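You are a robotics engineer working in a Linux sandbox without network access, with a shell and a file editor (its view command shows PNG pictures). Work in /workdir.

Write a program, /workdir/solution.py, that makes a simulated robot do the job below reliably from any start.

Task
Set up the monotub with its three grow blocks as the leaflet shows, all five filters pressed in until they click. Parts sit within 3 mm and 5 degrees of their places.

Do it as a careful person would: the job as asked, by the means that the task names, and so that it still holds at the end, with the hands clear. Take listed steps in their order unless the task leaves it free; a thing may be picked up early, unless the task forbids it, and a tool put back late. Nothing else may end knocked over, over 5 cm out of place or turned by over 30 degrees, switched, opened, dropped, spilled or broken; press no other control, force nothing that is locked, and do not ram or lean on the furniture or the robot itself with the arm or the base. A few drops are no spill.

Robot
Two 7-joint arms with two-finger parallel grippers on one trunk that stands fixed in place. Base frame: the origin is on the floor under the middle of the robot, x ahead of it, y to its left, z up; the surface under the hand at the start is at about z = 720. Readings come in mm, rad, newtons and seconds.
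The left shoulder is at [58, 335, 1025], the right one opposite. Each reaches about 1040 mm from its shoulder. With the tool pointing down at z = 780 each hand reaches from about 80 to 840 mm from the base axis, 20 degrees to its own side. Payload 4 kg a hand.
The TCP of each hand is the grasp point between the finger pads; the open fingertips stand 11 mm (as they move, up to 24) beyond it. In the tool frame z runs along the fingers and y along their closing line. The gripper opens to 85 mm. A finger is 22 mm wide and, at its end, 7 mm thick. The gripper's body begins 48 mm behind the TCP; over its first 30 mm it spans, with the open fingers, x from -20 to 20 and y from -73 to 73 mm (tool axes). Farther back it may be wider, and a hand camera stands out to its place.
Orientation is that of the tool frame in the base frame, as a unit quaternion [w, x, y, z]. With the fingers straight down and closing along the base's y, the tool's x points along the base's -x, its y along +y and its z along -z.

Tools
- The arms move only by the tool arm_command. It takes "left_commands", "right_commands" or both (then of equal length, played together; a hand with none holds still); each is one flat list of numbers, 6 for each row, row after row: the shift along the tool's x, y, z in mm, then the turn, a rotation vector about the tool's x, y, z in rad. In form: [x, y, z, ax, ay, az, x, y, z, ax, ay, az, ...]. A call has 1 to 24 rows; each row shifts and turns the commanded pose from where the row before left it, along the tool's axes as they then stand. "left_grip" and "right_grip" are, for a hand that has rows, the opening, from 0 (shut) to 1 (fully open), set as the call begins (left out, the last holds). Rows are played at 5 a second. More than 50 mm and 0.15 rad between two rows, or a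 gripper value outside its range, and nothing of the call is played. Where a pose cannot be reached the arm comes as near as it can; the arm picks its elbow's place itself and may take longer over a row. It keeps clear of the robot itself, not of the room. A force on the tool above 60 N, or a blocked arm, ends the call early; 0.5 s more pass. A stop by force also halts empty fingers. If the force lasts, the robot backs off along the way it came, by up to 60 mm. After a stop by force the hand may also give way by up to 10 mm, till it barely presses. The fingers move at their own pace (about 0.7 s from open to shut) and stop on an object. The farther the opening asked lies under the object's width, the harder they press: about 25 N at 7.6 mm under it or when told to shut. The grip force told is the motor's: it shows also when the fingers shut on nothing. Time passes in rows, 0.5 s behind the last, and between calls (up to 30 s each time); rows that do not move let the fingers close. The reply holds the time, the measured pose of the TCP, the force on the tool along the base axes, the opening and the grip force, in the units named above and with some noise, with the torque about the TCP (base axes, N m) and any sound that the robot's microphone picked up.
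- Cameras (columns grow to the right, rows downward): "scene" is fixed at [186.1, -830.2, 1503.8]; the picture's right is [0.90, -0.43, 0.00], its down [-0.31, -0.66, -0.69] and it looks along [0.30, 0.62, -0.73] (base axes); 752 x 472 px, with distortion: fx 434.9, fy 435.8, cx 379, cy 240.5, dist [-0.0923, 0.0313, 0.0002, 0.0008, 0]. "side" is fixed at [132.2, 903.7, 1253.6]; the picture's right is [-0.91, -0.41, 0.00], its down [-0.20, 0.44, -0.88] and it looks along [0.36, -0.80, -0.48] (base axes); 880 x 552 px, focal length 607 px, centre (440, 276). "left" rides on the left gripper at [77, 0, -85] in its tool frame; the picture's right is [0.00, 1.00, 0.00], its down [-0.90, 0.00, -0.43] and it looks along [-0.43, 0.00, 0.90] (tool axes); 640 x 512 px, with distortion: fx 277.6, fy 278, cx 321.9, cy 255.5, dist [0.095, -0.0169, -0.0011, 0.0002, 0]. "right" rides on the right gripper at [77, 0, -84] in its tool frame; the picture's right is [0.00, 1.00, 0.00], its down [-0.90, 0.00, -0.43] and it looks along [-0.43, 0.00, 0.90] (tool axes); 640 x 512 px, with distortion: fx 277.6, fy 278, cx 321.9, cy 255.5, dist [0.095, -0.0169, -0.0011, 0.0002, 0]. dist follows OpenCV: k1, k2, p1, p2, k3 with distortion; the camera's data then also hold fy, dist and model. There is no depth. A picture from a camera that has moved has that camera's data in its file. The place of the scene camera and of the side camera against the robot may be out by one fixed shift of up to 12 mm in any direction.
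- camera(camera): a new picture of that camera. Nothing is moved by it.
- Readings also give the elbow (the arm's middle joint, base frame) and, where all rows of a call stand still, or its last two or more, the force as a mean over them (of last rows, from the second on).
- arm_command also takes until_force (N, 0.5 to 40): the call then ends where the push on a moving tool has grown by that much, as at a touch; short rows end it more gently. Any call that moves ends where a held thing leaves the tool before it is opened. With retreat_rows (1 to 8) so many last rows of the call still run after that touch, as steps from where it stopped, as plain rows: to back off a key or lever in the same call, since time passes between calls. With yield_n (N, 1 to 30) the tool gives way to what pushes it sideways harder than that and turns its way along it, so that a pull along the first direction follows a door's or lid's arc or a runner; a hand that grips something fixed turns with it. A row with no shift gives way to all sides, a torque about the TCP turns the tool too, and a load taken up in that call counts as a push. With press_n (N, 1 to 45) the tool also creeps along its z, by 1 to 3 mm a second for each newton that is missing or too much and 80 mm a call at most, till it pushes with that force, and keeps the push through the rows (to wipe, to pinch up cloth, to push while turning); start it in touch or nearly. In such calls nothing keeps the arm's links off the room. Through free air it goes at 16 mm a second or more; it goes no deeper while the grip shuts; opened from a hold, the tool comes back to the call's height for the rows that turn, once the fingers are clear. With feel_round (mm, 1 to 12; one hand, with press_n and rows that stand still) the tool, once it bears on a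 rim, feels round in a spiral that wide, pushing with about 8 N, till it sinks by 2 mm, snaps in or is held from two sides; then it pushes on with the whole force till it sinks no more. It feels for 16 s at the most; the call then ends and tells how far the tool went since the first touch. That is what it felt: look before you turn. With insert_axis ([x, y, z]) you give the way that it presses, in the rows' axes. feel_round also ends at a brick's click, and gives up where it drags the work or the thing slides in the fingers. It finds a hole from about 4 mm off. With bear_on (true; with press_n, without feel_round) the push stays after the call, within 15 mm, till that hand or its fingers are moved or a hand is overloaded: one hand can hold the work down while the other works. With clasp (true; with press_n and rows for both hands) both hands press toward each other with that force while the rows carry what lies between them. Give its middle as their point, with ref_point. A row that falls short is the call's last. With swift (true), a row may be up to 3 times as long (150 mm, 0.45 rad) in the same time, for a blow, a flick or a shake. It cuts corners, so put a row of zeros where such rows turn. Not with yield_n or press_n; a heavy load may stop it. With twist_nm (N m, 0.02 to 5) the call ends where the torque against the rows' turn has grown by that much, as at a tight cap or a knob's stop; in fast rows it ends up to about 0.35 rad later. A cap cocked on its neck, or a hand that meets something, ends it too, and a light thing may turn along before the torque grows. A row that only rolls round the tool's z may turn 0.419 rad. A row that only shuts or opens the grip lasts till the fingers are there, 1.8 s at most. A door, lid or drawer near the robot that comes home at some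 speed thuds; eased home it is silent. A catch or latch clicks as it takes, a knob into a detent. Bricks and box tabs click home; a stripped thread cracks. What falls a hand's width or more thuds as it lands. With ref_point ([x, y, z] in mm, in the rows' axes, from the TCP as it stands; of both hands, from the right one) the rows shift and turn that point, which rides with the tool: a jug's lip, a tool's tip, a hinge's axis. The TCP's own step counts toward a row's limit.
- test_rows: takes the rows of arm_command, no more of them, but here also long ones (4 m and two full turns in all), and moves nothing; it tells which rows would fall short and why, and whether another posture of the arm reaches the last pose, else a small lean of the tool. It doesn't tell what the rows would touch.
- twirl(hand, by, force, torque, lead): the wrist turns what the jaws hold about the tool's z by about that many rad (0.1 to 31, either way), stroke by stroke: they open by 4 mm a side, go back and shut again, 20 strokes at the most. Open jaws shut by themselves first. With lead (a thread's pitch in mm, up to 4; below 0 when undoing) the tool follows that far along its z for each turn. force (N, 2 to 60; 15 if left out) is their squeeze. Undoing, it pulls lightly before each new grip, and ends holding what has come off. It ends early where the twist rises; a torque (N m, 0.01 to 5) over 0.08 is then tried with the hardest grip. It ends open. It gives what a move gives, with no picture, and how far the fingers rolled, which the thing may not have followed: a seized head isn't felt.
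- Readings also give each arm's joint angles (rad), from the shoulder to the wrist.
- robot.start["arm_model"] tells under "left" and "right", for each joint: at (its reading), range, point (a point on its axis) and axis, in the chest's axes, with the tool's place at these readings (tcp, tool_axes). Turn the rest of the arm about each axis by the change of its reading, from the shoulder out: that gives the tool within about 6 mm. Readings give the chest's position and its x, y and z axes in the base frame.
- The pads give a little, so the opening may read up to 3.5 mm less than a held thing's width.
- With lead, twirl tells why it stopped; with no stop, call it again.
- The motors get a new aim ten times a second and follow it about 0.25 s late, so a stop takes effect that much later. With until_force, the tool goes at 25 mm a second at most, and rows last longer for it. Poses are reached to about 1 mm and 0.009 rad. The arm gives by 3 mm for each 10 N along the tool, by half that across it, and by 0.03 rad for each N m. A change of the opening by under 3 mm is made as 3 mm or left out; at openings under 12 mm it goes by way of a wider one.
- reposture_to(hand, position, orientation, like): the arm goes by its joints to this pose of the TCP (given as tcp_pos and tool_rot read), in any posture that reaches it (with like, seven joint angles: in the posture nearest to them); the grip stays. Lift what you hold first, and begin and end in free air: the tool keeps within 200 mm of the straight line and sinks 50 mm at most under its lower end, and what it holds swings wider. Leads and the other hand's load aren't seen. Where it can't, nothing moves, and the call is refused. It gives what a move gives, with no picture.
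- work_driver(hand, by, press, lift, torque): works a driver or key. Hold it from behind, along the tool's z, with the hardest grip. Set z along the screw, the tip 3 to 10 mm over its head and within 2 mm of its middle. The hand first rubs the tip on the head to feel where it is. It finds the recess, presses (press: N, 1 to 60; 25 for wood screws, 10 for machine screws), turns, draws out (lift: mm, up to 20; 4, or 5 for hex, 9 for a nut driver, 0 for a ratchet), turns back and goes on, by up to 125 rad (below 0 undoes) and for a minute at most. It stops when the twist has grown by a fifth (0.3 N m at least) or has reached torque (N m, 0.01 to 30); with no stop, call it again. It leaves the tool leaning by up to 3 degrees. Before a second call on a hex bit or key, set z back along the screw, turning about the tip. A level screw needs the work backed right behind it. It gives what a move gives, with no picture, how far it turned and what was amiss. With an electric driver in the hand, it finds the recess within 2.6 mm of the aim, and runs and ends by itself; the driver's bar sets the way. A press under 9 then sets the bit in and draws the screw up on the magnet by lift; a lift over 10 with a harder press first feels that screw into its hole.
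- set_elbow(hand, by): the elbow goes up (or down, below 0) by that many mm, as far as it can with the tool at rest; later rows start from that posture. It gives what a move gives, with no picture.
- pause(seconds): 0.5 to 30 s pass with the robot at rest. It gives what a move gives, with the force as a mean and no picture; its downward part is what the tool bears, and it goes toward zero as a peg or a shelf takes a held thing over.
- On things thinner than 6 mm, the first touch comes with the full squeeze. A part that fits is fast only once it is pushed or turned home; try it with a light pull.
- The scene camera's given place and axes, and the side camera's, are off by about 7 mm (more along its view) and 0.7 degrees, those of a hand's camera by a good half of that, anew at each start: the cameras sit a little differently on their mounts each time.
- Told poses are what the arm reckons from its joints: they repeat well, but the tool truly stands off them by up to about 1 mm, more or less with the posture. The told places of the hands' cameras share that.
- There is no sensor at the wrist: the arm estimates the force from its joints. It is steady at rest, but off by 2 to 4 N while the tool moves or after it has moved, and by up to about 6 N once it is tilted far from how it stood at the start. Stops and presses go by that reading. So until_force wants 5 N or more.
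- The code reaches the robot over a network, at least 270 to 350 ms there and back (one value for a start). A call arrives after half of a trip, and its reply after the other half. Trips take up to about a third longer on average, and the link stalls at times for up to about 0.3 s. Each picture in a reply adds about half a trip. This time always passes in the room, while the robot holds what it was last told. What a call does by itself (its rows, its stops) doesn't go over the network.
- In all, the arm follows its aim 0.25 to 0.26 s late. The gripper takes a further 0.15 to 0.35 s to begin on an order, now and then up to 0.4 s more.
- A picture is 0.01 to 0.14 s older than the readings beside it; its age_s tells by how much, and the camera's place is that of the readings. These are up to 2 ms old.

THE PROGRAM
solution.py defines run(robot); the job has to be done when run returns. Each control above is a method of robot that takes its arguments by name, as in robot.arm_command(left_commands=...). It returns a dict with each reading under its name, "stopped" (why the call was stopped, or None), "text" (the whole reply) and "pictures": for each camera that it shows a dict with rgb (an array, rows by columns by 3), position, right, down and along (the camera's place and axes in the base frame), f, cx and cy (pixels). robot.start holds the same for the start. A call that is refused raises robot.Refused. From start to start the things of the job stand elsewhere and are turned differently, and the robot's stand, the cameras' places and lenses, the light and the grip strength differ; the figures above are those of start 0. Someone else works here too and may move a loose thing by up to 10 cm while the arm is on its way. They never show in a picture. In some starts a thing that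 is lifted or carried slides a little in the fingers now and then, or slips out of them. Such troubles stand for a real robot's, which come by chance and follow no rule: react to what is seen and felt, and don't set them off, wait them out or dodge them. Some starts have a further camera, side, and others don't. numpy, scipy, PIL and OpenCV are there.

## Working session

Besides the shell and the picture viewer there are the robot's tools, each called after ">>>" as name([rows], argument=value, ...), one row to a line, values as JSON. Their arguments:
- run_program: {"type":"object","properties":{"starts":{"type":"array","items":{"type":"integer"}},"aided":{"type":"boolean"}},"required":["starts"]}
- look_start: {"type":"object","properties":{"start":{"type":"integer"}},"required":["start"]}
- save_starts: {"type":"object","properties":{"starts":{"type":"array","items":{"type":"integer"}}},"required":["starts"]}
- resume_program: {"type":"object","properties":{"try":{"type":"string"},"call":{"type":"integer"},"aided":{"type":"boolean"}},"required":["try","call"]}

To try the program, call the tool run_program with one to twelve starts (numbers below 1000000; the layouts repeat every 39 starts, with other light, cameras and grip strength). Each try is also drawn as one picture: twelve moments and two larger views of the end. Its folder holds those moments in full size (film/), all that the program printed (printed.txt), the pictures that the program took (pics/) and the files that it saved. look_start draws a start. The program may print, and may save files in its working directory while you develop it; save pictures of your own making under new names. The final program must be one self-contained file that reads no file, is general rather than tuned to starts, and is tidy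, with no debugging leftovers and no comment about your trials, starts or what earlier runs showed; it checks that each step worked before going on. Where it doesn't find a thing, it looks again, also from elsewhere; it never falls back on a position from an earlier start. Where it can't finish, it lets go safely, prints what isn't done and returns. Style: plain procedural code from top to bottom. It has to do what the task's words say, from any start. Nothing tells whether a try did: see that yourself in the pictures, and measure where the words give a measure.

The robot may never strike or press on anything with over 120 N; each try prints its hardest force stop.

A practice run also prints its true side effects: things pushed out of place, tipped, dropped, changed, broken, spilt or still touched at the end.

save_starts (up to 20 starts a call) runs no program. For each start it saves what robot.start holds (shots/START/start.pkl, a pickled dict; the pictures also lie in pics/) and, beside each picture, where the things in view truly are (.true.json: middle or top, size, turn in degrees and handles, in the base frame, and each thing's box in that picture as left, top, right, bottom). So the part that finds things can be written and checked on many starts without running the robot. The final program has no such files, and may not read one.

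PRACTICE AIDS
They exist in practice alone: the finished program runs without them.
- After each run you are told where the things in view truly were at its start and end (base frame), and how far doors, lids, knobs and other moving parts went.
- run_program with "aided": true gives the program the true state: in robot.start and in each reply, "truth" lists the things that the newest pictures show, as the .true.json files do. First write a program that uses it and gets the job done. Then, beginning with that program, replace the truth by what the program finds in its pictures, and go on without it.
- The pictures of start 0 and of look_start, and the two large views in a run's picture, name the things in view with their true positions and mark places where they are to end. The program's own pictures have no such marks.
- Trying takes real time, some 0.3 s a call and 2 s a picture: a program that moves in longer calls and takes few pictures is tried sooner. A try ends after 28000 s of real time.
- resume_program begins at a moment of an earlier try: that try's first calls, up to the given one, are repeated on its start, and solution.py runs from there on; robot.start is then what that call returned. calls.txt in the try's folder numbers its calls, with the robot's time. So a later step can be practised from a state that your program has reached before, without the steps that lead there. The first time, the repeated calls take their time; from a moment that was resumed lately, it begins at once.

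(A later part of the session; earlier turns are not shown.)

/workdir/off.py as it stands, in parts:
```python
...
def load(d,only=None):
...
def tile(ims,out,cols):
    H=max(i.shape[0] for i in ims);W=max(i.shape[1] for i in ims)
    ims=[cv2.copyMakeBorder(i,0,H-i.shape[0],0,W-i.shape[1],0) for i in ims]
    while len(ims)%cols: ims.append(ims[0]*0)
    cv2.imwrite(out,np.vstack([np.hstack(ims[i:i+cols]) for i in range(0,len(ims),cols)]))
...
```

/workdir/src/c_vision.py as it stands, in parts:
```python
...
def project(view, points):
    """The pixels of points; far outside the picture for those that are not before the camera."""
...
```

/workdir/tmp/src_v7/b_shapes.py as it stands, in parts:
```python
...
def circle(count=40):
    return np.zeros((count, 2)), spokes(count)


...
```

```bash
cd /workdir; cat off.py | head -80; cat src/c_vision.py
```

```text
"""offline helpers"""
import sys, os, glob, pickle, json, time
import numpy as np, cv2
src=''.join(open(f).read() for f in sorted(glob.glob('/workdir/src/*.py')))
exec(compile(src,'src','exec'))
np.set_printoptions(precision=2,suppress=True,linewidth=220)
def note(*a): print(*a)
def reset(start):
    BOT.tool={}; BOT.heard=''; BOT.gain={h:np.ones(3) for h in HANDS}; BOT.mount={h:MOUNT.copy() for h in HANDS}; keep(start)
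def load(d,only=None):
    log=pickle.load(open(d+'/log.pkl','rb')); reset(log[0][2])
    files={c:sorted(glob.glob(f'{d}/pics/*_{c}.png')) for c in HANDS}; idx={c:0 for c in HANDS}; out=[]; truth={}
    for n,(name,kw,r) in enumerate(log):
        if 'left_tcp_pos' in r: keep(r)
        for c,p in r['pictures'].items():
            if c not in HANDS or idx[c]>=len(files[c]): continue
            f=files[c][idx[c]]; idx[c]+=1
            if only is not None and n not in only: continue
            p=dict(p,rgb=cv2.imread(f)[:,:,::-1]); v=view_of(c,p); v.file=f; v.call=n; v.truth=r.get('truth'); v.reply=BOT.reply; out.append(v)
    return out,log
NAMES={'monotub':TUB,'drain grid':GRID,'grow block':BLOCK,'monotub lid':LID,'vent filter':VENT,'mist nozzle':NOZZLE,'humidity gauge':GAUGE,'air fan':FAN,'fan filter':CAP}
def layout(s):
    T={}
    for f in glob.glob(f'/workdir/shots/{s%39}/pics/*.true.json'):
        for t in json.load(open(f))['things']:
            if t['name'] in NAMES: T[(t['name'],tuple(t['centre']))]=t
    return list(T.values())
def tile(ims,out,cols):
    H=max(i.shape[0] for i in ims);W=max(i.shape[1] for i in ims)
    ims=[cv2.copyMakeBorder(i,0,H-i.shape[0],0,W-i.shape[1],0) for i in ims]
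    while len(ims)%cols: ims.append(ims[0]*0)
    cv2.imwrite(out,np.vstack([np.hstack(ims[i:i+cols]) for i in range(0,len(ims),cols)]))
def draw(v,things,z=1.,crop=None,size=None,pads=False,others=None):
    sets=[seen_edges(v,t.kind,t.pose,solids_of(others or things,t)) for t in things]+([moved_edges(v.tool,PAD_STRIPS)] if pads else [])
    E=np.concatenate(sets); im=np.clip(v.image[:,:,::-1]*1.15,0,255).astype(np.uint8); lo=np.zeros(2); hi=np.array([640,512.])
    if len(E):
        uv=project(v,E[:,0]); o,w,_=compare(v,E,1.5)
        if crop: lo=np.maximum(uv.min(0)-crop,0); hi=np.minimum(uv.max(0)+crop,hi); z=size/max(hi-lo)
    im=cv2.warpAffine(im,np.array([[z,0,-lo[0]*z],[0,z,-lo[1]*z]]),tuple(((hi-lo)*z).astype(int)),flags=cv2.INTER_CUBIC)
    if len(E):
        for q,ww in zip(uv,w): cv2.circle(im,tuple(np.round((q-lo)*z*8).astype(int)),9,(0,255,0) if ww>0.2 else (0,0,255),-1,cv2.LINE_AA,3)
    return im
def show(T): return f'{T[:3,3].round(1)} {Rotation.from_matrix(T[:3,:3]).as_euler("ZYX",degrees=True).round(1)}'
def truth_pose(t):
    k=NAMES[t['name']]; c=t['centre']
    return at(c[0],c[1],t['foot_top_z'][0])@rz(t['yaw'])
def match(kind,pose,T):
    c=[t for t in T if NAMES[t['name']] is kind]
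    t=min(c,key=lambda t:norm(np.array(t['centre'][:2])-pose[:2,3])); P=truth_pose(t)
    per=kind.period or 1e-6
    return pose[:3,3]-P[:3,3],(heading(pose[:3,0])-t['yaw']+per/2)%per-per/2
KINDS={k.name:k for k in NAMES.values()}
def state(log,n):
    while 'state' not in log[n][2]: n-=1
    th,m=log[n][2]['state']; BOT.mount=dict(m)
    KIT.things=[Record(kind=KINDS[k],pose=p.copy(),placed=pl,failed=[],examined=False,clicked=True) for k,p,pl in th]; KIT.tub=KIT.top=KIT.things[0]; KIT.grid=KIT.things[2]
    if KIT.things[1].placed: KIT.top=KIT.things[1]
    return KIT.things
def overlay(d,calls,out='tmp/a.png',cols=2,z=1.2):
    views,log=load(d,set(calls)); ims=[]
    for v in views:
        th=state(log,min(v.call+1,len(log)-1)); ims.append(draw(v,[t for t in th if t.pose[2,3]>0],z))
    tile(ims,out,cols)
def tail(d,pat='',skip='search|survey'):
    import re
    for l in open(d+'/log.txt'):
        if re.search(pat,l) and not re.search(skip,l): print(l.rstrip()[:170])
# ---------------------------------------------------------------- pictures

MOUNT = np.array([[0, -0.9028, -0.43, 76.85], [1, 0, 0, 0], [0, -0.43, 0.9028, -84.8], [0, 0, 0, 1]])
WOOD = np.array([140.0, 99.0, 80.0])    # the table's colour, which sets the white balance


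def arm_solids(hand):
    """The gripper and the forearm of an arm as it stands."""
    tool, elbow = BOT.tool[hand], np.array(BOT.reply[hand + '_elbow'])
    along = unit(wrist_of(tool) - elbow)
    forearm = at(*elbow) @ rz(heading(along)) @ ry(angle_of(along[2]))
    return np.r_[moved_solids(tool, gripper_solids(width_of(hand))),
                 moved_solids(forearm, [drum(55, -50, FOREARM + 50)])]


def view_of(hand, picture):
    """A hand camera's picture with the pose of the tool and what of the robot may be in the way."""
    axes = np.array([picture['right'], picture['down'], picture['along']]).T
    BOT.tool[hand][:3, :3] = Rotation.from_matrix(axes @ MOUNT[:3, :3].T).as_matrix()
    image = cv2.GaussianBlur(picture['rgb'].astype(np.float32), (0, 0), 0.6)
    some = image[::4, ::4].reshape(-1, 3) + 2
    red, green = np.log(some[:, :2] / some[:, 2:]).T
    wood = (red > 0.3) & (red < 0.85) & (green > 0.15 * red) & (green < 0.55 * red) & (some[:, 0] > 70)
    if wood.mean() > 0.04:
        BOT.gain[hand] = WOOD / np.median(some[wood], axis=0)
    lens = np.array([[picture['f'], 0, picture['cx']], [0, picture['fy'], picture['cy']], [0, 0, 1]])
    own = moved_solids(BOT.tool[hand], gripper_solids(width_of(hand) - 1)[:-1])
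    return Record(hand=hand, tool=BOT.tool[hand].copy(), lens=lens, dist=np.array(picture['dist'], float),
                  image=image * np.float32(BOT.gain[hand]), robot=np.r_[own, arm_solids(OTHER[hand])], masks={})


def look(hand):
    return view_of(hand, BOT.robot.camera(camera=hand)['pictures'][hand])


def camera_of(view):
    return view.tool @ BOT.mount[view.hand]


def project(view, points):
    """The pixels of points; far outside the picture for those that are not before the camera."""
    local = carry(inv(camera_of(view)), points)
    x, y = np.moveaxis(np.clip(local[..., :2] / np.maximum(local[..., 2:], 1e-3), -1.3, 1.3), -1, 0)
    k1, k2, p1, p2, k3 = view.dist
    r = x * x + y * y
    gain = 1 + r * (k1 + r * (k2 + r * k3))
    bent = np.stack([x * gain + 2 * p1 * x * y + p2 * (r + 2 * x * x),
                     y * gain + 2 * p2 * x * y + p1 * (r + 2 * y * y)], axis=-1)
    return bent * view.lens.diagonal()[:2] + view.lens[:2, 2]


def sample(image, pixels, method=cv2.INTER_LINEAR):
    return cv2.remap(image, pixels.astype(np.float32), None, method)


def masks_of(view):
    """Where the picture has each of the kit's colours, thin lines, and a view clear of the robot, from 0 to 255."""
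    if not view.masks:
        r, g, b = np.moveaxis(view.image + 2, -1, 0)
        red, green = np.log(r / b), np.log(g / b)
        grey = (np.abs(red - 0.05) < 0.3) & (np.abs(green) < 0.25)
        bright = np.log(g)
        slope = np.hypot(cv2.Sobel(bright, -1, 1, 0), cv2.Sobel(bright, -1, 0, 1))
        masks = {'blue': red < -0.35, 'green': g > 1.2 * np.maximum(r, b), 'grey': grey,
                 'orange': (red > np.interp(r, (155, 190), (0.88, 0.58))) & (green < 0.6 * red) & (r > 60),
                 'yellow': (green > 0.4) & (green > 0.7 * red) & (r > g),
                 'dark': (g < 85) & (np.abs(red) < 0.28), 'white': grey & (g > 150),
                 'cream': (green > 0.58 * red - 0.05) & (red > -0.08) & (g > 125 - 200 * np.clip(red, 0, 0.3)),
                 'line': np.clip(slope / 0.5, 0, 1)}
        view.masks = {name: np.uint8(255 * mask) for name, mask in masks.items()}
        height, width = g.shape
        pixels = np.mgrid[3.5:height:8, 3.5:width:8][::-1].reshape(2, -1).T
        rays = cv2.undistortPoints(pixels[:, None].copy(), view.lens, view.dist)[:, 0]
        camera = camera_of(view)
        hidden = screened(carry(camera, np.c_[rays, np.ones(len(rays))] * 700), camera[:3, 3], view.robot)
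        clear = cv2.erode(np.uint8(255 * ~hidden).reshape(-1, (width + 4) // 8), np.ones((3, 3)))
        view.masks['clear'] = cv2.resize(clear, (width, height))
    return view.masks


def masked(view, name, pixels):
    """A mask of a view at some pixels, from 0 to 1."""
    return sample(masks_of(view)[name], pixels) / np.float32(255)


# ---------------------------------------------------------------- fitting edges

def edge_offsets(view, pixels, across, reach):
    """For each pixel how far across its edge the picture's own edge lies, and how strong that is."""
    steps = np.arange(-reach - 1, reach + 1.01, 0.5)
    lines = pixels[:, None] + steps[:, None] * across[:, None]
    along = across[:, None, ::-1] * [1, -1]
    colours = sum(sample(view.image, lines + k * along, cv2.INTER_CUBIC) for k in (-1, 0, 1)) / 3
    slope = norm(colours[:, 2:] - colours[:, :-2], axis=2)
    before, here, after = slope[:, :-2], slope[:, 1:-1], slope[:, 2:]
    peaks = (here > before) * (here >= after) * np.sqrt(here) * np.exp(-(steps[2:-2] / reach) ** 2)
    best = np.arange(len(peaks)), peaks.argmax(axis=1)
    bend = np.minimum(before[best] - 2 * here[best] + after[best], -1e-6)
    found = peaks[best] > 0
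    return (steps[2:-2][best[1]] + (before[best] - after[best]) / bend / 4) * found, here[best] * found


def showing(view, edges, solids):
    """Which samples of the edges the view shows."""
    eye = camera_of(view)[:3, 3]
    sight = eye - edges[:, 0]
    pixels = project(view, edges[:, 0])
    shown = ((edges[:, 2] * sight).sum(axis=1) > 0) != ((edges[:, 3] * sight).sum(axis=1) > 0)
    shown &= ((pixels > 5) & (pixels < np.array(view.image.shape[1::-1]) - 6)).all(axis=1)
    shown[shown] = ~screened(edges[shown, 0], eye, solids)
    return shown


def compare(view, edges, reach):
    """Sets edges against the picture: offsets (pixels), their weights, and how they change per mm."""
    points, tangents = edges[:, 0], edges[:, 1]
    pixels = project(view, points)
    across = unit(project(view, points + 0.1 * tangents) - pixels)[:, ::-1] * [1, -1]
    aside = unit(np.cross(tangents, camera_of(view)[:3, 3] - points))
    slopes = aside * ((project(view, points + 0.1 * aside) - pixels) * across).sum(axis=1, keepdims=True) * 10
    offsets, strengths = edge_offsets(view, pixels, across, reach)
    return offsets, np.clip(strengths / 12, 0, 1) ** 2 / (1 + (offsets / (0.3 * reach)) ** 2), slopes


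def levers(points, slopes, pose):
    """How the offsets change with a shift and a turn of the pose along its own axes."""
    turns = np.radians(np.cross(points - pose[:3, 3], slopes))
    return np.c_[slopes @ pose[:3, :3], turns @ pose[:3, :3]]


def nudged(pose, change):
    return pose @ at(*change[:3]) @ turn(change[3:])


def leeway(frame, pose, play):
    """The stiffness that holds a pose whose play is given along and about the axes of a frame."""
    axes = np.kron(np.eye(2), frame[:3, :3].T @ pose[:3, :3])
    return axes.T @ np.diag(1 / np.square(play)) @ axes


def seen_edges(view, kind, pose, others):
    """The edges of a part at a pose that a view shows, with the solids of other things about."""
    edges = moved_edges(pose, kind.edges)
    own = moved_solids(pose, kind.solids[5:] if kind is TUB else kind.solids)
    return edges[showing(view, edges, np.r_[view.robot, own, others])]


def fit(kind, pose, views, others, stiffness, reaches=(7, 5, 4, 3, 2.5, 2, 2, 1.5)):
    """Moves a pose till the part's edges lie on those of the pictures.

    Returns the pose, the share of its visible edges that the pictures bear out, and their number.
    """
    middle = at(*kind.middle)
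    frame, change = pose @ middle, np.zeros(6)
    for turn_no, reach in enumerate(reaches):
        if turn_no % 3 == 0:
            pose = nudged(frame, change) @ inv(middle)
            shown = [(view, moved_edges(inv(pose @ middle), seen_edges(view, kind, pose, others))) for view in views]
        here, normal, pull, borne = nudged(frame, change), stiffness.copy(), -stiffness @ change, [[]]
        for view, edges in shown:
            if len(edges):
                edges = moved_edges(here, edges)
                offsets, weights, slopes = compare(view, edges, reach)
                lever = levers(edges[:, 0], slopes, here)
                normal += lever.T @ (lever * weights[:, None])
                pull += lever.T @ (weights * offsets)
                borne.append(weights * (1 + (offsets / (0.3 * reach)) ** 2) * (np.abs(offsets) < 0.9))
        change += np.linalg.solve(normal, pull)
    borne = np.concatenate(borne)
    return Record(pose=nudged(frame, change) @ inv(middle), share=borne.sum() / (len(borne) + 4), count=len(borne))


# ---------------------------------------------------------------- searching by colour

def candidates(kind, views, middle, half, level, count):
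    """The poses, upright on a level and near a place, where the views best show a part's colours."""
    cell = 4.0 if kind.radius > 100 else 2.0
    size = int(kind.radius / cell) + 6
    xs, ys = (np.arange(-h - size * cell, h + size * cell, cell) + m for m, h in zip(middle, half))
    plan = np.stack(np.meshgrid(xs, ys, indexing='ij'), axis=-1)
    maps = []
    for colour, heights, _ in kind.patches:
        total = seen = 0
        for view in views:
            pixels = [project(view, np.insert(plan, 2, level + z, axis=2)) for z in heights]
            clear = np.min([masked(view, 'clear', some) for some in pixels], axis=0)
            total = total + clear * (2 * np.min([masked(view, colour, some) for some in pixels], axis=0) - 1)
            seen = seen + clear
        maps.append(total / np.maximum(seen + 0.3, 1))
    stencil = np.mgrid[-size:size + 1, -size:size + 1].transpose(1, 2, 0) * cell
    yaws = np.arange(0, max(kind.period, 1), 4 if kind.radius > 100 else 6 if kind.radius > 50 else 15)
    scores = np.zeros((len(yaws), len(xs) - 2 * size, len(ys) - 2 * size), np.float32)
    for score, yaw in zip(scores, yaws):
        for evidence, (_, _, shape) in zip(maps, kind.patches):
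            depth = shape(stencil @ rz(yaw)[:2, :2])
            inside, around = depth < -0.5, (depth > 1) & (depth < 4 * cell)
            inside = inside * np.where(depth > -4 * cell, 1, 0.2)
            weights = np.float32(inside / inside.sum() - around / around.sum())
            score += cv2.filter2D(evidence, -1, weights)[size:-size, size:-size] / (2 * len(maps))
    plan, found = plan[size:-size, size:-size], []
    while len(found) < count and scores.max() > 0.08:
        k, i, j = np.unravel_index(scores.argmax(), scores.shape)
        found.append((at(*plan[i, j], level) @ rz(yaws[k]), scores[k, i, j]))
        scores[:, norm(plan - plan[i, j], axis=-1) < 20 + kind.radius / 5] = 0
    return found


def filling(clouds, view, mask):
    """How well each cloud of points fills a mask: its points lie within, and what is round it does not."""
    pixels, ways = project(view, clouds), spokes(12)
    rim = np.take_along_axis(pixels, (pixels @ ways.T).argmax(axis=1)[..., None], axis=1)
    within = sample(mask, pixels).mean(axis=1) + sample(mask, rim - 3 * ways).mean(axis=1)
    return within / 2 - sample(mask, rim + 4 * ways).mean(axis=1) / 2


def tumbles(kind, views, place):
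    """For each side that a part may have fallen on, level or aslant, the pose near a place in which
    it best fills its colours in the views, with a score. A swarm of poses closes in on its best."""
    random, count, masks = np.random.default_rng(KIT.tours), 300, []
    points = random.choice(kind.edges[:, 0], 100) - kind.middle
    for view in views:
        mask = np.max([masks_of(view)[colour] for colour, _, _ in kind.patches], axis=0)
        mask = cv2.morphologyEx(mask, cv2.MORPH_CLOSE, np.ones((7, 7))) / np.float32(255)
        masks.append(cv2.GaussianBlur(np.where(view.masks['clear'] > 127, mask, 0.5), (0, 0), 2))
    for slant, side in product((0, 0.25), (ry(0), ry(90), ry(180), ry(270), rx(90), rx(270))):
        turns = Rotation.from_matrix([(rz(yaw) @ side)[:3, :3] for yaw in random.uniform(0, 360, count)])
        places = np.tile(place, (count, 1))
        for scale in np.geomspace(1, 0.05, 12):
            turns = Rotation.from_rotvec(random.normal(size=(count, 3)) * (slant, slant, 0.4) * scale) * turns
            places = places + random.normal(size=(count, 3)) * (8 + kind.radius / 5) * scale
            clouds = points @ turns.as_matrix().swapaxes(1, 2) + places[:, None]
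            lift = np.maximum(TABLE - clouds[..., 2].min(axis=1), 0)[:, None] * UP
            scores = np.mean([filling(clouds + lift[:, None], *pair) for pair in zip(views, masks)], axis=0)
            best = np.resize(np.argsort(-scores)[:30], count)
            turns, places = turns[best], (places + lift)[best]
        yield at(*places[0]) @ turn(turns[0].as_rotvec(degrees=True)) @ at(*-kind.middle), scores.max()


def speckles(pose, views, others):
    """The pattern on the top of a block in the view that faces it best, or None if none shows it."""
    face = carry(pose, np.mgrid[-20:21:2, -58:59:2, 59.5:60].reshape(3, -1).T)
    best, pattern = 0.25, None
    for view in views:
        eye, pixels = camera_of(view)[:3, 3], project(view, face[None])
        shown = masked(view, 'clear', pixels)[0] * ~screened(face, eye, others)
        facing = unit(eye - face.mean(axis=0)) @ pose[:3, 2] * shown.mean() ** 3
        if facing > best:
            light = np.log(sample(view.image, pixels).sum(axis=2) + 10).reshape(21, -1)
            spots = cv2.GaussianBlur(light, (0, 0), 1) - cv2.GaussianBlur(light, (0, 0), 5)
            best, pattern = facing, unit(spots.ravel())
    return pattern


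# ---------------------------------------------------------------- calibrating the hand cameras

def find_pads(view):
    """Shifts a camera on its mount till the strips of the open fingers are where it shows them."""
    points = PAD_STRIPS[:, 0]
    inward = np.cross([1, 0, 0], PAD_STRIPS[:, 1]) * 1.3
    shifts = np.mgrid[-15:16:1.5, -15:16:1.5, -15:16:1.5].reshape(3, -1).T
    light = np.log(view.image[..., 1] + 10)
    inside, outside = (sample(light, project(view, carry(view.tool, points + side * inward - shifts[:, None])))
                       for side in (1, -1))
    BOT.mount[view.hand] = at(*shifts[np.clip(inside - outside, -0.2, 0.4).sum(axis=1).argmax()]) @ MOUNT


def calibrate(views, things, reaches):
    """Fits both camera mounts, and the things on the table, to the views and the fingers in them.

    The fingers alone are too near to tell a camera's turn from its shift, so without things it is only shifted.
    """
    size, level = 12 + 6 * len(things), np.array([0, 1, 5])
    for reach in reaches:
        normal, pull = np.diag(np.resize([0.05] * 3 + [3.0 if things else 1e6] * 3, size)), np.zeros(size)
        for view in views:
            mount = 6 * HANDS.index(view.hand) + np.arange(6)
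            sets = [(moved_edges(view.tool, PAD_STRIPS), None)]
            sets += [(seen_edges(view, thing.kind, thing.pose, solids_of(things, thing)), k)
                     for k, thing in enumerate(things)]
            for edges, k in sets:
                if len(edges):
                    offsets, weights, slopes = compare(view, edges, reach)
                    lever = np.zeros((len(edges), size))
                    lever[:, mount] = -levers(edges[:, 0], slopes, camera_of(view))
                    if k is not None:
                        lever[:, 12 + 6 * k + level] = levers(edges[:, 0], slopes, things[k].pose)[:, level]
                    normal += lever.T @ (lever * weights[:, None])
                    pull += lever.T @ (weights * offsets)
        changes = np.linalg.solve(normal, pull).reshape(-1, 6)
        for hand, change in zip(HANDS, changes):
            BOT.mount[hand] = nudged(BOT.mount[hand], change)
        for thing, change in zip(things, changes[2:]):
            thing.pose = nudged(thing.pose, change)


def solids_of(things, *but):
    return np.concatenate([np.zeros((0, 14, 4))] + [moved_solids(thing.pose, thing.kind.solids) for thing in things
                                                    if not any(thing is other for other in but)])
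```

```bash
cd /workdir; export OPENBLAS_NUM_THREADS=1; cat > tmp/e11.py <<'E'
exec(open('/workdir/off.py').read())
d='runs/033_start247'
views,log=load(d,set(range(443,460)))
print([v.call for v in views])
for n in (440,445,459,499,600,len(log)-1):
    for k in range(n,n-30,-1):
        t=[t for t in log[k][2].get('truth') or [] if t['name']=='fan filter']
        if t: print(k,t[0]); break
ims=[]
for v in views:
    im=np.clip(v.image[:,:,::-1]*1.1,0,255).astype(np.uint8).copy()
    p=project(v,np.array([[496,-215,745.]]))[0]
    cv2.circle(im,tuple(p.astype(int)),30,(0,0,255),1)
    ims.append(im)
tile(ims,'tmp/a.png',3)
E
python3 tmp/e11.py
```

```text
[448, 449, 451, 452, 454, 455, 457, 459]
440 {'name': 'fan filter', 'centre': [517.0, -429.0, 774.0], 'size': [50.0, 50.0, 18.0], 'yaw': -105.0, 'tilt': 0, 'foot_top_z': [765.0, 783.0]}
445 {'name': 'fan filter', 'centre': [496.0, -215.0, 745.0], 'size': [50.0, 50.0, 18.0], 'yaw': -105.0, 'tilt': 90, 'foot_top_z': [718.0, 772.0]}
459 {'name': 'fan filter', 'centre': [496.0, -215.0, 745.0], 'size': [50.0, 50.0, 18.0], 'yaw': -105.0, 'tilt': 90, 'foot_top_z': [718.0, 772.0]}
499 {'name': 'fan filter', 'centre': [496.0, -215.0, 745.0], 'size': [50.0, 50.0, 18.0], 'yaw': -105.0, 'tilt': 90, 'foot_top_z': [718.0, 772.0]}
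600 {'name': 'fan filter', 'centre': [496.0, -215.0, 745.0], 'size': [50.0, 50.0, 18.0], 'yaw': -105.0, 'tilt': 90, 'foot_top_z': [718.0, 772.0]}
797 {'name': 'fan filter', 'centre': [496.0, -215.0, 745.0], 'size': [50.0, 50.0, 18.0], 'yaw': -105.0, 'tilt': 90, 'foot_top_z': [718.0, 772.0]}
```

View /workdir/tmp/a.png

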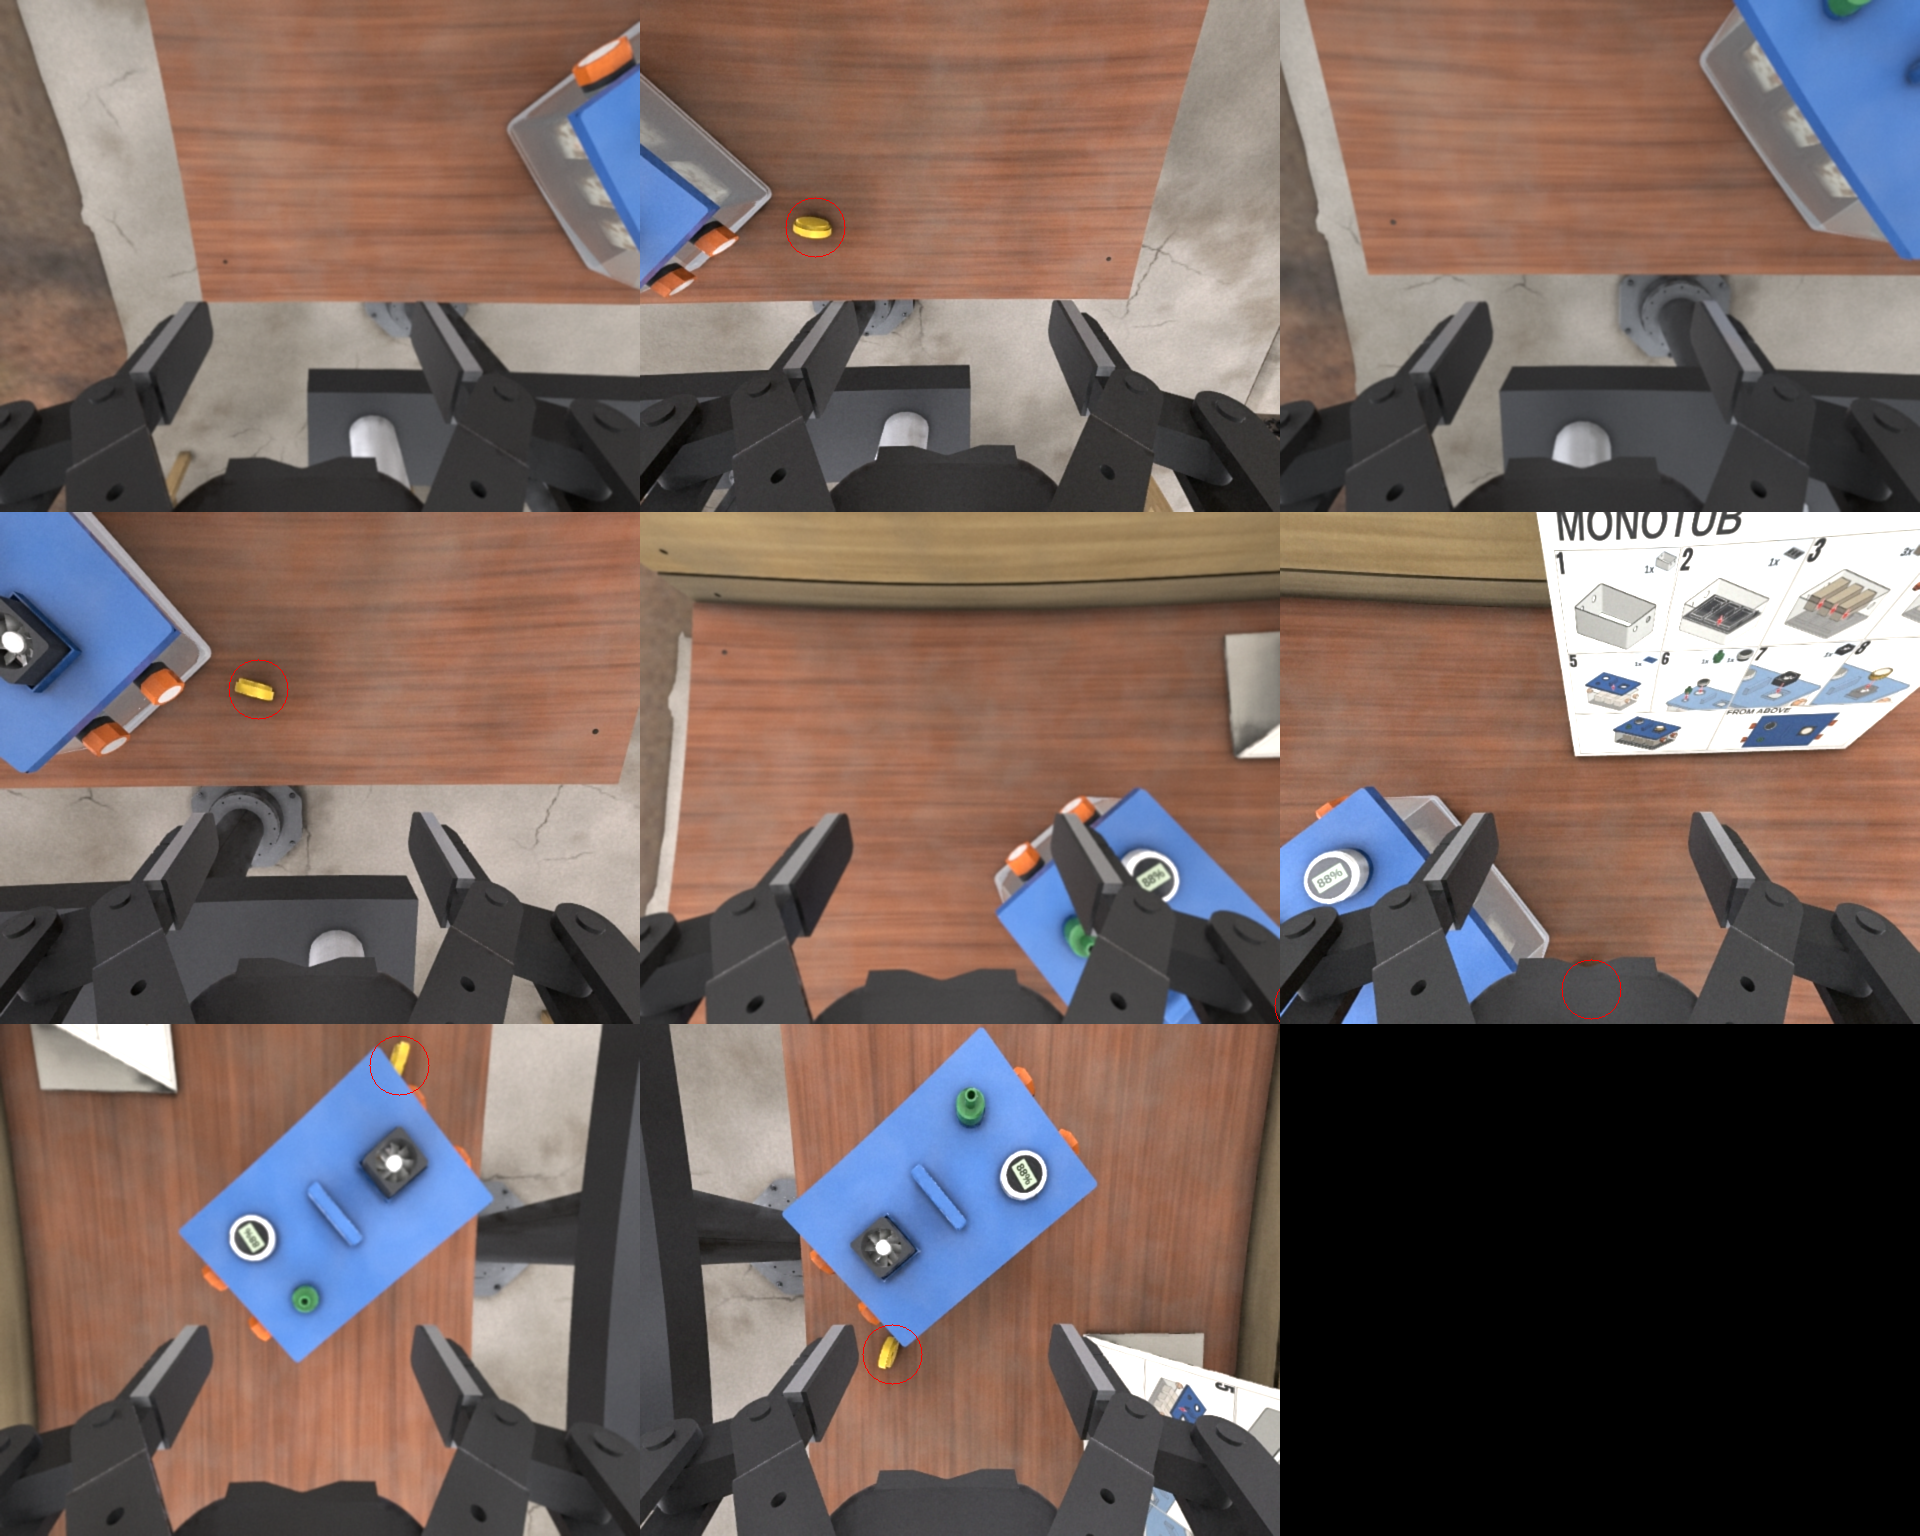

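```bash
cd /workdir; cat src/b_shapes.py
```

```text
# ---------------------------------------------------------------- shapes
# An outline is a set of points with their outward normals. An edge is a set of samples, each a
# point, a tangent and the normals of the two faces that meet there; it shows in a picture where
# just one of the two faces the camera. A solid is convex and given by its bounding planes.

TOP, UNDER, OUTER, INNER, NONE = (0, 1), (0, -1), (1, 0), (-1, 0), (0, 0)    # (outward, up)


def spokes(count, phase=0.0):
    angle = (np.arange(count) + phase) * 2 * np.pi / count
    return np.c_[np.cos(angle), np.sin(angle)]


def spread(half, spacing):
    count = max(int(2 * half / spacing), 1)
    return ((np.arange(count) + 0.5) / count * 2 - 1) * half


def circle(count=40):
    return np.zeros((count, 2)), spokes(count)


def sides(normals, distances, halves, spacing):
    pairs = [(normal * distance + normal[::-1] * [-along, along], normal)
             for normal, distance, half in zip(normals, distances, halves) for along in spread(half, spacing)]
    return np.array(pairs).swapaxes(0, 1)


def rectangle(x, y, corner, spacing):
    return sides(spokes(4), [x, y] * 2, [y - corner, x - corner] * 2, spacing)


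def loop(outline, grow, z, face, other=NONE):
    """The edge that runs along an outline, grown outward, at height z."""
    points, normals = outline
    outward = np.c_[normals, np.zeros(len(points))]
    return np.stack([np.c_[points + grow * normals, np.full(len(points), z)], np.cross(UP, outward),
                     outward * face[0] + UP * face[1], outward * other[0] + UP * other[1]], axis=1)


def flanks(radius, low, high, count=40, corner=(0, 0)):
    """The upright edges of a cylinder, a regular prism or a box with round corners."""
    samples = []
    for before, between, after in zip(spokes(count), spokes(count, 0.5), spokes(count, 1)):
        for z in spread((high - low) / 2, 3 + (high - low) / 12) + (high + low) / 2:
            samples.append([[*(np.sign(between) * corner + radius * between), z], UP, [*before, 0], [*after, 0]])
    return np.array(samples, float)


def profile(outline, corners):
    """The outer edges of a body whose section runs through corners (outward, up), bottom first."""
    way = unit(np.diff(np.array(corners, float), axis=0))
    faces = way[:, ::-1] * [1, -1]
    return [loop(outline, *corners[k], faces[k - 1], faces[k]) for k in range(1, len(way))
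            if faces[k - 1] @ way[k] < 0]


def moved_edges(pose, edges):
    edges = edges @ pose[:3, :3].T
    edges[:, 0] += pose[:3, 3]
    return edges


def moved_solids(pose, solids):
    return np.asarray(solids) @ inv(pose)


def prism(corners, low, high):
    """An upright solid on a convex polygon whose corners run anticlockwise."""
    corners = np.array(corners, float)
    normals = unit(np.roll(corners, -1, axis=0) - corners)[:, ::-1] * [1, -1]
    walls = np.c_[normals, np.zeros(len(corners)), -(normals * corners).sum(axis=1)]
    return np.resize(np.r_[walls, [[0, 0, 1, -high], [0, 0, -1, low]]], (14, 4))


def box(x, y, low, high, middle=(0, 0)):
    return prism(np.array([(x, y), (-x, y), (-x, -y), (x, -y)]) + middle, low, high)


def drum(radius, low, high, middle=(0, 0), count=12):
    return prism(spokes(count, 0.5) * radius / np.cos(np.pi / count) + middle, low, high)


def distances(points, solids):
    """How far each point lies outside the nearest of the solids; below 0 inside one."""
    return (solids[..., :3] @ points.T + solids[..., 3:]).max(axis=1).min(axis=0, initial=1e3)


def shadows(solids):
    """The solids together with all that lies under them."""
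    return np.where(solids[..., 2:3] < -0.1, (0, 0, 0, -1e3), solids)


def screened(points, eye, solids):
    """Which points the solids hide from the eye."""
    at_point = solids[..., :3] @ points.T + solids[..., 3:] + 1.3
    change = (solids[..., :3] @ eye + solids[..., 3] + 1.3)[..., None] - at_point
    share = -at_point / np.where(change == 0, 1e-9, change)
    enters = np.where(change < 0, share, 0).max(axis=1, initial=0)
    leaves = np.where(change >= 0, share, 1).min(axis=1, initial=1)
    return (enters < leaves).any(axis=0)


# ---------------------------------------------------------------- the gripper

def fingertip(opening):
    """How far the fingertips stand beyond the TCP."""
    return 11 + 0.93 * (np.sqrt(57.15 ** 2 - (37.6 - (OPEN - opening) / 2) ** 2) - 43.04)


def gripper_solids(opening):
    """Fingers, links, palm and body in the tool frame; the camera's housing comes last."""
    y, tip, knuckle = opening / 2, fingertip(opening), -84 + 0.28 * (OPEN - opening)
    finger = [(y, tip), (y, tip - 40), (y + 13, tip - 40), (y + 13, tip - 8), (y + 7, tip)]
    links = [(y, tip - 37), (min(y, 6), -80), (69, -95), (69 + y / 10, knuckle), (y + 32, tip - 45), (y + 14, tip - 37)]
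    inner = [(y, tip - 40), (min(y, 6), -80), (22, -90), (y + 13, tip - 47)]
    half = moved_solids(rz(90) @ rx(90), [prism(finger, -11, 11), prism(links, -14, 14), prism(inner, -20, 20)])
    return np.r_[half, moved_solids(rz(180), half),
                 [box(22, 40, -100, -56), drum(44, -WRIST_TO_TCP, -78), box(9, 18, -125, -84, (-45, 0)),
                  box(48, 30, -125, -72, (50, 0))]]


@lru_cache
def gripper_skin(opening):
    """Points all over the surface of the gripper, in the tool frame; they thin out toward the wrist."""
    solids = gripper_solids(opening)
    points = np.mgrid[-58:104:5, -80:81:5, -130:30:5].reshape(3, -1).T.astype(float)
    points = points[np.abs(distances(points, solids) - 1.5) < 3.5]
    for _ in range(3):
        depths = solids[..., :3] @ points.T + solids[..., 3:]
        nearest = depths.max(axis=1).argmin(axis=0)
        depths = depths[nearest, :, np.arange(len(points))]
        points -= solids[nearest, depths.argmax(axis=1), :3] * depths.max(axis=1)[:, None]
    return np.concatenate([points] + [loop(circle(20), 46, z, TOP)[:, 0] for z in range(-340, -130, 12)])


# The bright strips on the sides of the two open finger pads, in the tool frame.
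PAD_STRIPS = np.concatenate([moved_edges(at(11, y, -9) @ ry(90), loop(rectangle(17.24, 2.55, 1, 1.5), 0, 0, TOP))
                             for y in (-46.66, 46.66)])


# ---------------------------------------------------------------- the parts
# Besides its edges and solids a kind of part has patches: the colour, the heights and the plan of
# what a picture shows of it. Its likenesses are the turns that leave it as it is, and its period is
# the least of them about its z. A fit that bears out a greater share of its edges than sure is trusted.

VENTS = [at(0, y, 92) @ rz(yaw) @ at(158, 0, -18.5) for yaw in (0, 180) for y in (-45, 45)]
POCKETS = (0, 82.5, -82.5)
GAUGE_HOLE, NOZZLE_HOLE, FAN_HOLE = (-88, 42), (-88, -50), (85, 0)


def slab(x, y, middle=(0, 0)):
    return lambda points: (np.abs(points - middle) - (x, y)).max(axis=-1)


def disc(radius, middle=(0, 0)):
    return lambda points: norm(points - middle, axis=-1) - radius


def band(plan, half):
    return lambda points: np.abs(plan(points)) - half


def union(*plans):
    return lambda points: np.min([plan(points) for plan in plans], axis=0)


def kind_of(name, period, edges, solids, patches, sure=0.62, likenesses=None):
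    edges = np.concatenate(edges)
    return Record(name=name, period=period, edges=edges, solids=np.array(solids), patches=patches, sure=sure,
                  likenesses=likenesses or [rz(yaw) for yaw in range(0, 360, period or 15)],
                  radius=norm(edges[:, 0, :2], axis=1).max(), middle=UP * edges[:, 0, 2].max() / 2)


def tub_kind():
    rim = rectangle(145, 100, 12, 8)
    edges = [loop(rim, 0, 129.1, TOP), loop(rim, -2.7, 129, TOP)]
    solids = [box(145, 100, 0, 4)]
    for side in (-1, 1):
        solids += [box(1.5, 100, 0, 130, (143.5 * side, 0)), box(145, 1.5, 0, 130, (0, 98.5 * side))]
    for vent in VENTS:
        axis = vent @ at(-158, 0, 18.5) @ ry(90)
        grommet = [loop(circle(), 18.8, 154, TOP, OUTER), loop(circle(), 18.8, 145.2, UNDER, OUTER),
                   flanks(18.6, 147, 153), loop(circle(), 11.7, 154, TOP, INNER),
                   loop(circle(), 13.1, 142, UNDER, INNER)]
        edges += [moved_edges(axis, edge) for edge in grommet]
        solids.append(moved_solids(axis, drum(19, 145, 154)))
    grommets = union(*[slab(6, 14, (x, y)) for x in (-148, 148) for y in (-45, 45)])
    patches = [('line', [130], band(slab(144, 99), 3.5)), ('dark', [92], grommets), ('grey', [6, 124], slab(145, 100))]
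    return kind_of('tub', 180, edges, solids, patches, 0.48)


def grid_kind():
    edges = profile(rectangle(138.1, 93.1, 3, 7), [(-9, 1.1), (0, 1.1), (0, 5), (-1.2, 7.2), (-9, 7.2)])
    for x in POCKETS:
        edges += [moved_edges(at(x), loop(rectangle(34.5, 72.1, 6, 12), grow, 19.1, TOP)) for grow in (0, -2.2)]
    for x in (-41.4, 41.4):
        edges += [moved_edges(at(x), loop(rectangle(3, 25, 2, 5), 0, 38.5, TOP, OUTER))]
    return kind_of('drain grid', 180, edges,
                   [box(137, 92, 0, 8)] + [box(3, 25, 7, 40, (x, 0)) for x in (-41.4, 41.4)],
                   [('dark', [7], slab(137, 92))], 0.53)


def block_kind():
    arc = [(4 * x, 4 * z) for x, z in spokes(20, 0.5)[:5]]
    corners = [(-9, 0)] + [(x, 4 - z) for x, z in arc[::-1]] + [(x, 55.5 + z) for x, z in arc] + [(-9, 59.5)]
    edges = profile(rectangle(23.5, 61, 1, 6), corners) + [flanks(4, 7, 53, 20, (23.5, 61))]
    return kind_of('grow block', 180, edges, [box(27.5, 65, 0, 59.5)], [('cream', [8, 52], slab(27.5, 65))], 0.72)


def lid_kind():
    edges = profile(rectangle(151, 106, 6, 9), [(-9, 0), (0, 0), (0, 14.1), (-9, 14.1)])
    for hole, outer, inner, bore in ((GAUGE_HOLE, 25, 20.9, 20.4), (NOZZLE_HOLE, 16, 11.3, 11)):
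        collar = [loop(circle(), outer, 18.8, TOP), loop(circle(), inner, 18.8, TOP, INNER),
                  loop(circle(), bore, 9.9, UNDER, INNER)]
        edges += [moved_edges(at(*hole), edge) for edge in collar]
    fence = [loop(rectangle(28.6, 28.6, 3, 6), grow, 21.8, TOP, face) for grow, face in ((0, OUTER), (-2, INNER))]
    fence += [loop(circle(), 21.8, 14.1, TOP, INNER), loop(circle(), 21.8, 9.9, UNDER, INNER)]
    edges += [moved_edges(at(*FAN_HOLE), edge) for edge in fence]
    edges.append(loop(rectangle(7.1, 40, 3, 7), 0, 38.5, TOP, OUTER))
    solids = [box(151, 106, 0, 10), box(7, 40, 10, 40)]
    solids += [moved_solids(at(*FAN_HOLE) @ rz(yaw), box(1, 28.6, 10, 22, (27.6, 0))) for yaw in (0, 90, 180, 270)]
    return kind_of('lid', 360, edges, solids, [('blue', [14], slab(151, 106))], 0.55)


def vent_kind():
    head = sides(spokes(8), [18.5] * 8, [6.7] * 8, 3.3)
    edges = profile(head, [(-9, -3.85), (0, -3.85), (0, 14.3), (-9, 14.3)]) + [flanks(20, -3, 13, 8)]
    edges += profile(circle(32), [(0, -15), (9.3, -15), (11.1, -13.2), (11.1, 0)])
    edges += [flanks(11.1, -13, -5), loop(circle(32), 14.5, 14.5, TOP)]
    axis = at(z=18.5) @ ry(90)
    return kind_of('vent filter', 360, [moved_edges(axis, edge) for edge in edges],
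                   moved_solids(axis, [drum(18.5, -3.85, 14.3, count=8), drum(10.8, -14.5, 0)]),
                   [('orange', [13, 24], union(slab(9, 18.5, (5.2, 0)), slab(9, 10, (-6, 0))))],
                   likenesses=[about(axis[:3, 3], rx(roll)) for roll in range(0, 360, 45)])


def nozzle_kind():
    edges = profile(circle(32), [(0, 0), (8.8, 0), (10.3, 1.5), (10.3, 13.4), (14.8, 13.4), (14.8, 28.9), (12.8, 30.9),
                                 (6, 30.9), (6, 44), (0, 44)])
    edges += [flanks(10.3, 3, 12), flanks(14.8, 14, 28), flanks(6, 32, 43), loop(circle(20), 4, 44, TOP)]
    return kind_of('mist nozzle', 0, edges, [drum(10.3, 1, 14), drum(14.8, 13.4, 29), drum(6, 29, 44)],
                   [('green', [15, 27], disc(15))])


def gauge_kind():
    edges = profile(circle(), [(0, 0), (18, 0), (19.5, 1.5), (19.5, 12.3), (25, 12.3), (25, 24), (23, 26), (0, 26)])
    edges += [flanks(19.5, 3, 11), flanks(25, 13, 23), loop(circle(), 19.9, 25.6, TOP)]
    return kind_of('humidity gauge', 0, edges, [drum(19.5, 1, 13), drum(25, 12.3, 25)],
                   [('white', [25], band(disc(22.5), 3)), ('grey', [14, 24], disc(25))])


def fan_kind():
    edges = profile(rectangle(25, 25, 4, 4), [(-9, 0), (0, 0), (0, 24), (-9, 24)])
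    edges += [flanks(3, 2, 22, 20, (22, 22)), loop(circle(), 21.8, 24, TOP), loop(circle(24), 8.5, 15.7, TOP, OUTER)]
    walls = [moved_solids(rz(yaw), box(1.5, 25, 12, 24, (23.5, 0))) for yaw in (0, 90, 180, 270)]
    return kind_of('fan', 90, edges, [box(25, 25, 0, 12)] + walls,
                   [('dark', [4, 22], slab(25, 25)), ('white', [16], disc(8.5))], 0.54)


def cap_kind():
    edges = profile(circle(), [(0, 0), (19.3, 0), (20.3, 1), (20.3, 5), (24.9, 5), (24.9, 17), (24, 18), (0, 18)])
    edges += [flanks(24.9, 6, 16), loop(circle(), 19.9, 18.8, TOP)]
    return kind_of('fan filter', 0, edges, [drum(20.3, 0, 6), drum(24.9, 5, 17.5)],
                   [('yellow', [17], band(disc(22.5), 3)), ('white', [18], disc(20))])


TUB, GRID, BLOCK, LID, VENT = tub_kind(), grid_kind(), block_kind(), lid_kind(), vent_kind()
NOZZLE, GAUGE, FAN, CAP = nozzle_kind(), gauge_kind(), fan_kind(), cap_kind()
PARTS = [TUB, LID, GRID] + [BLOCK] * 3 + [VENT] * 4 + [NOZZLE, GAUGE, FAN, CAP]
```

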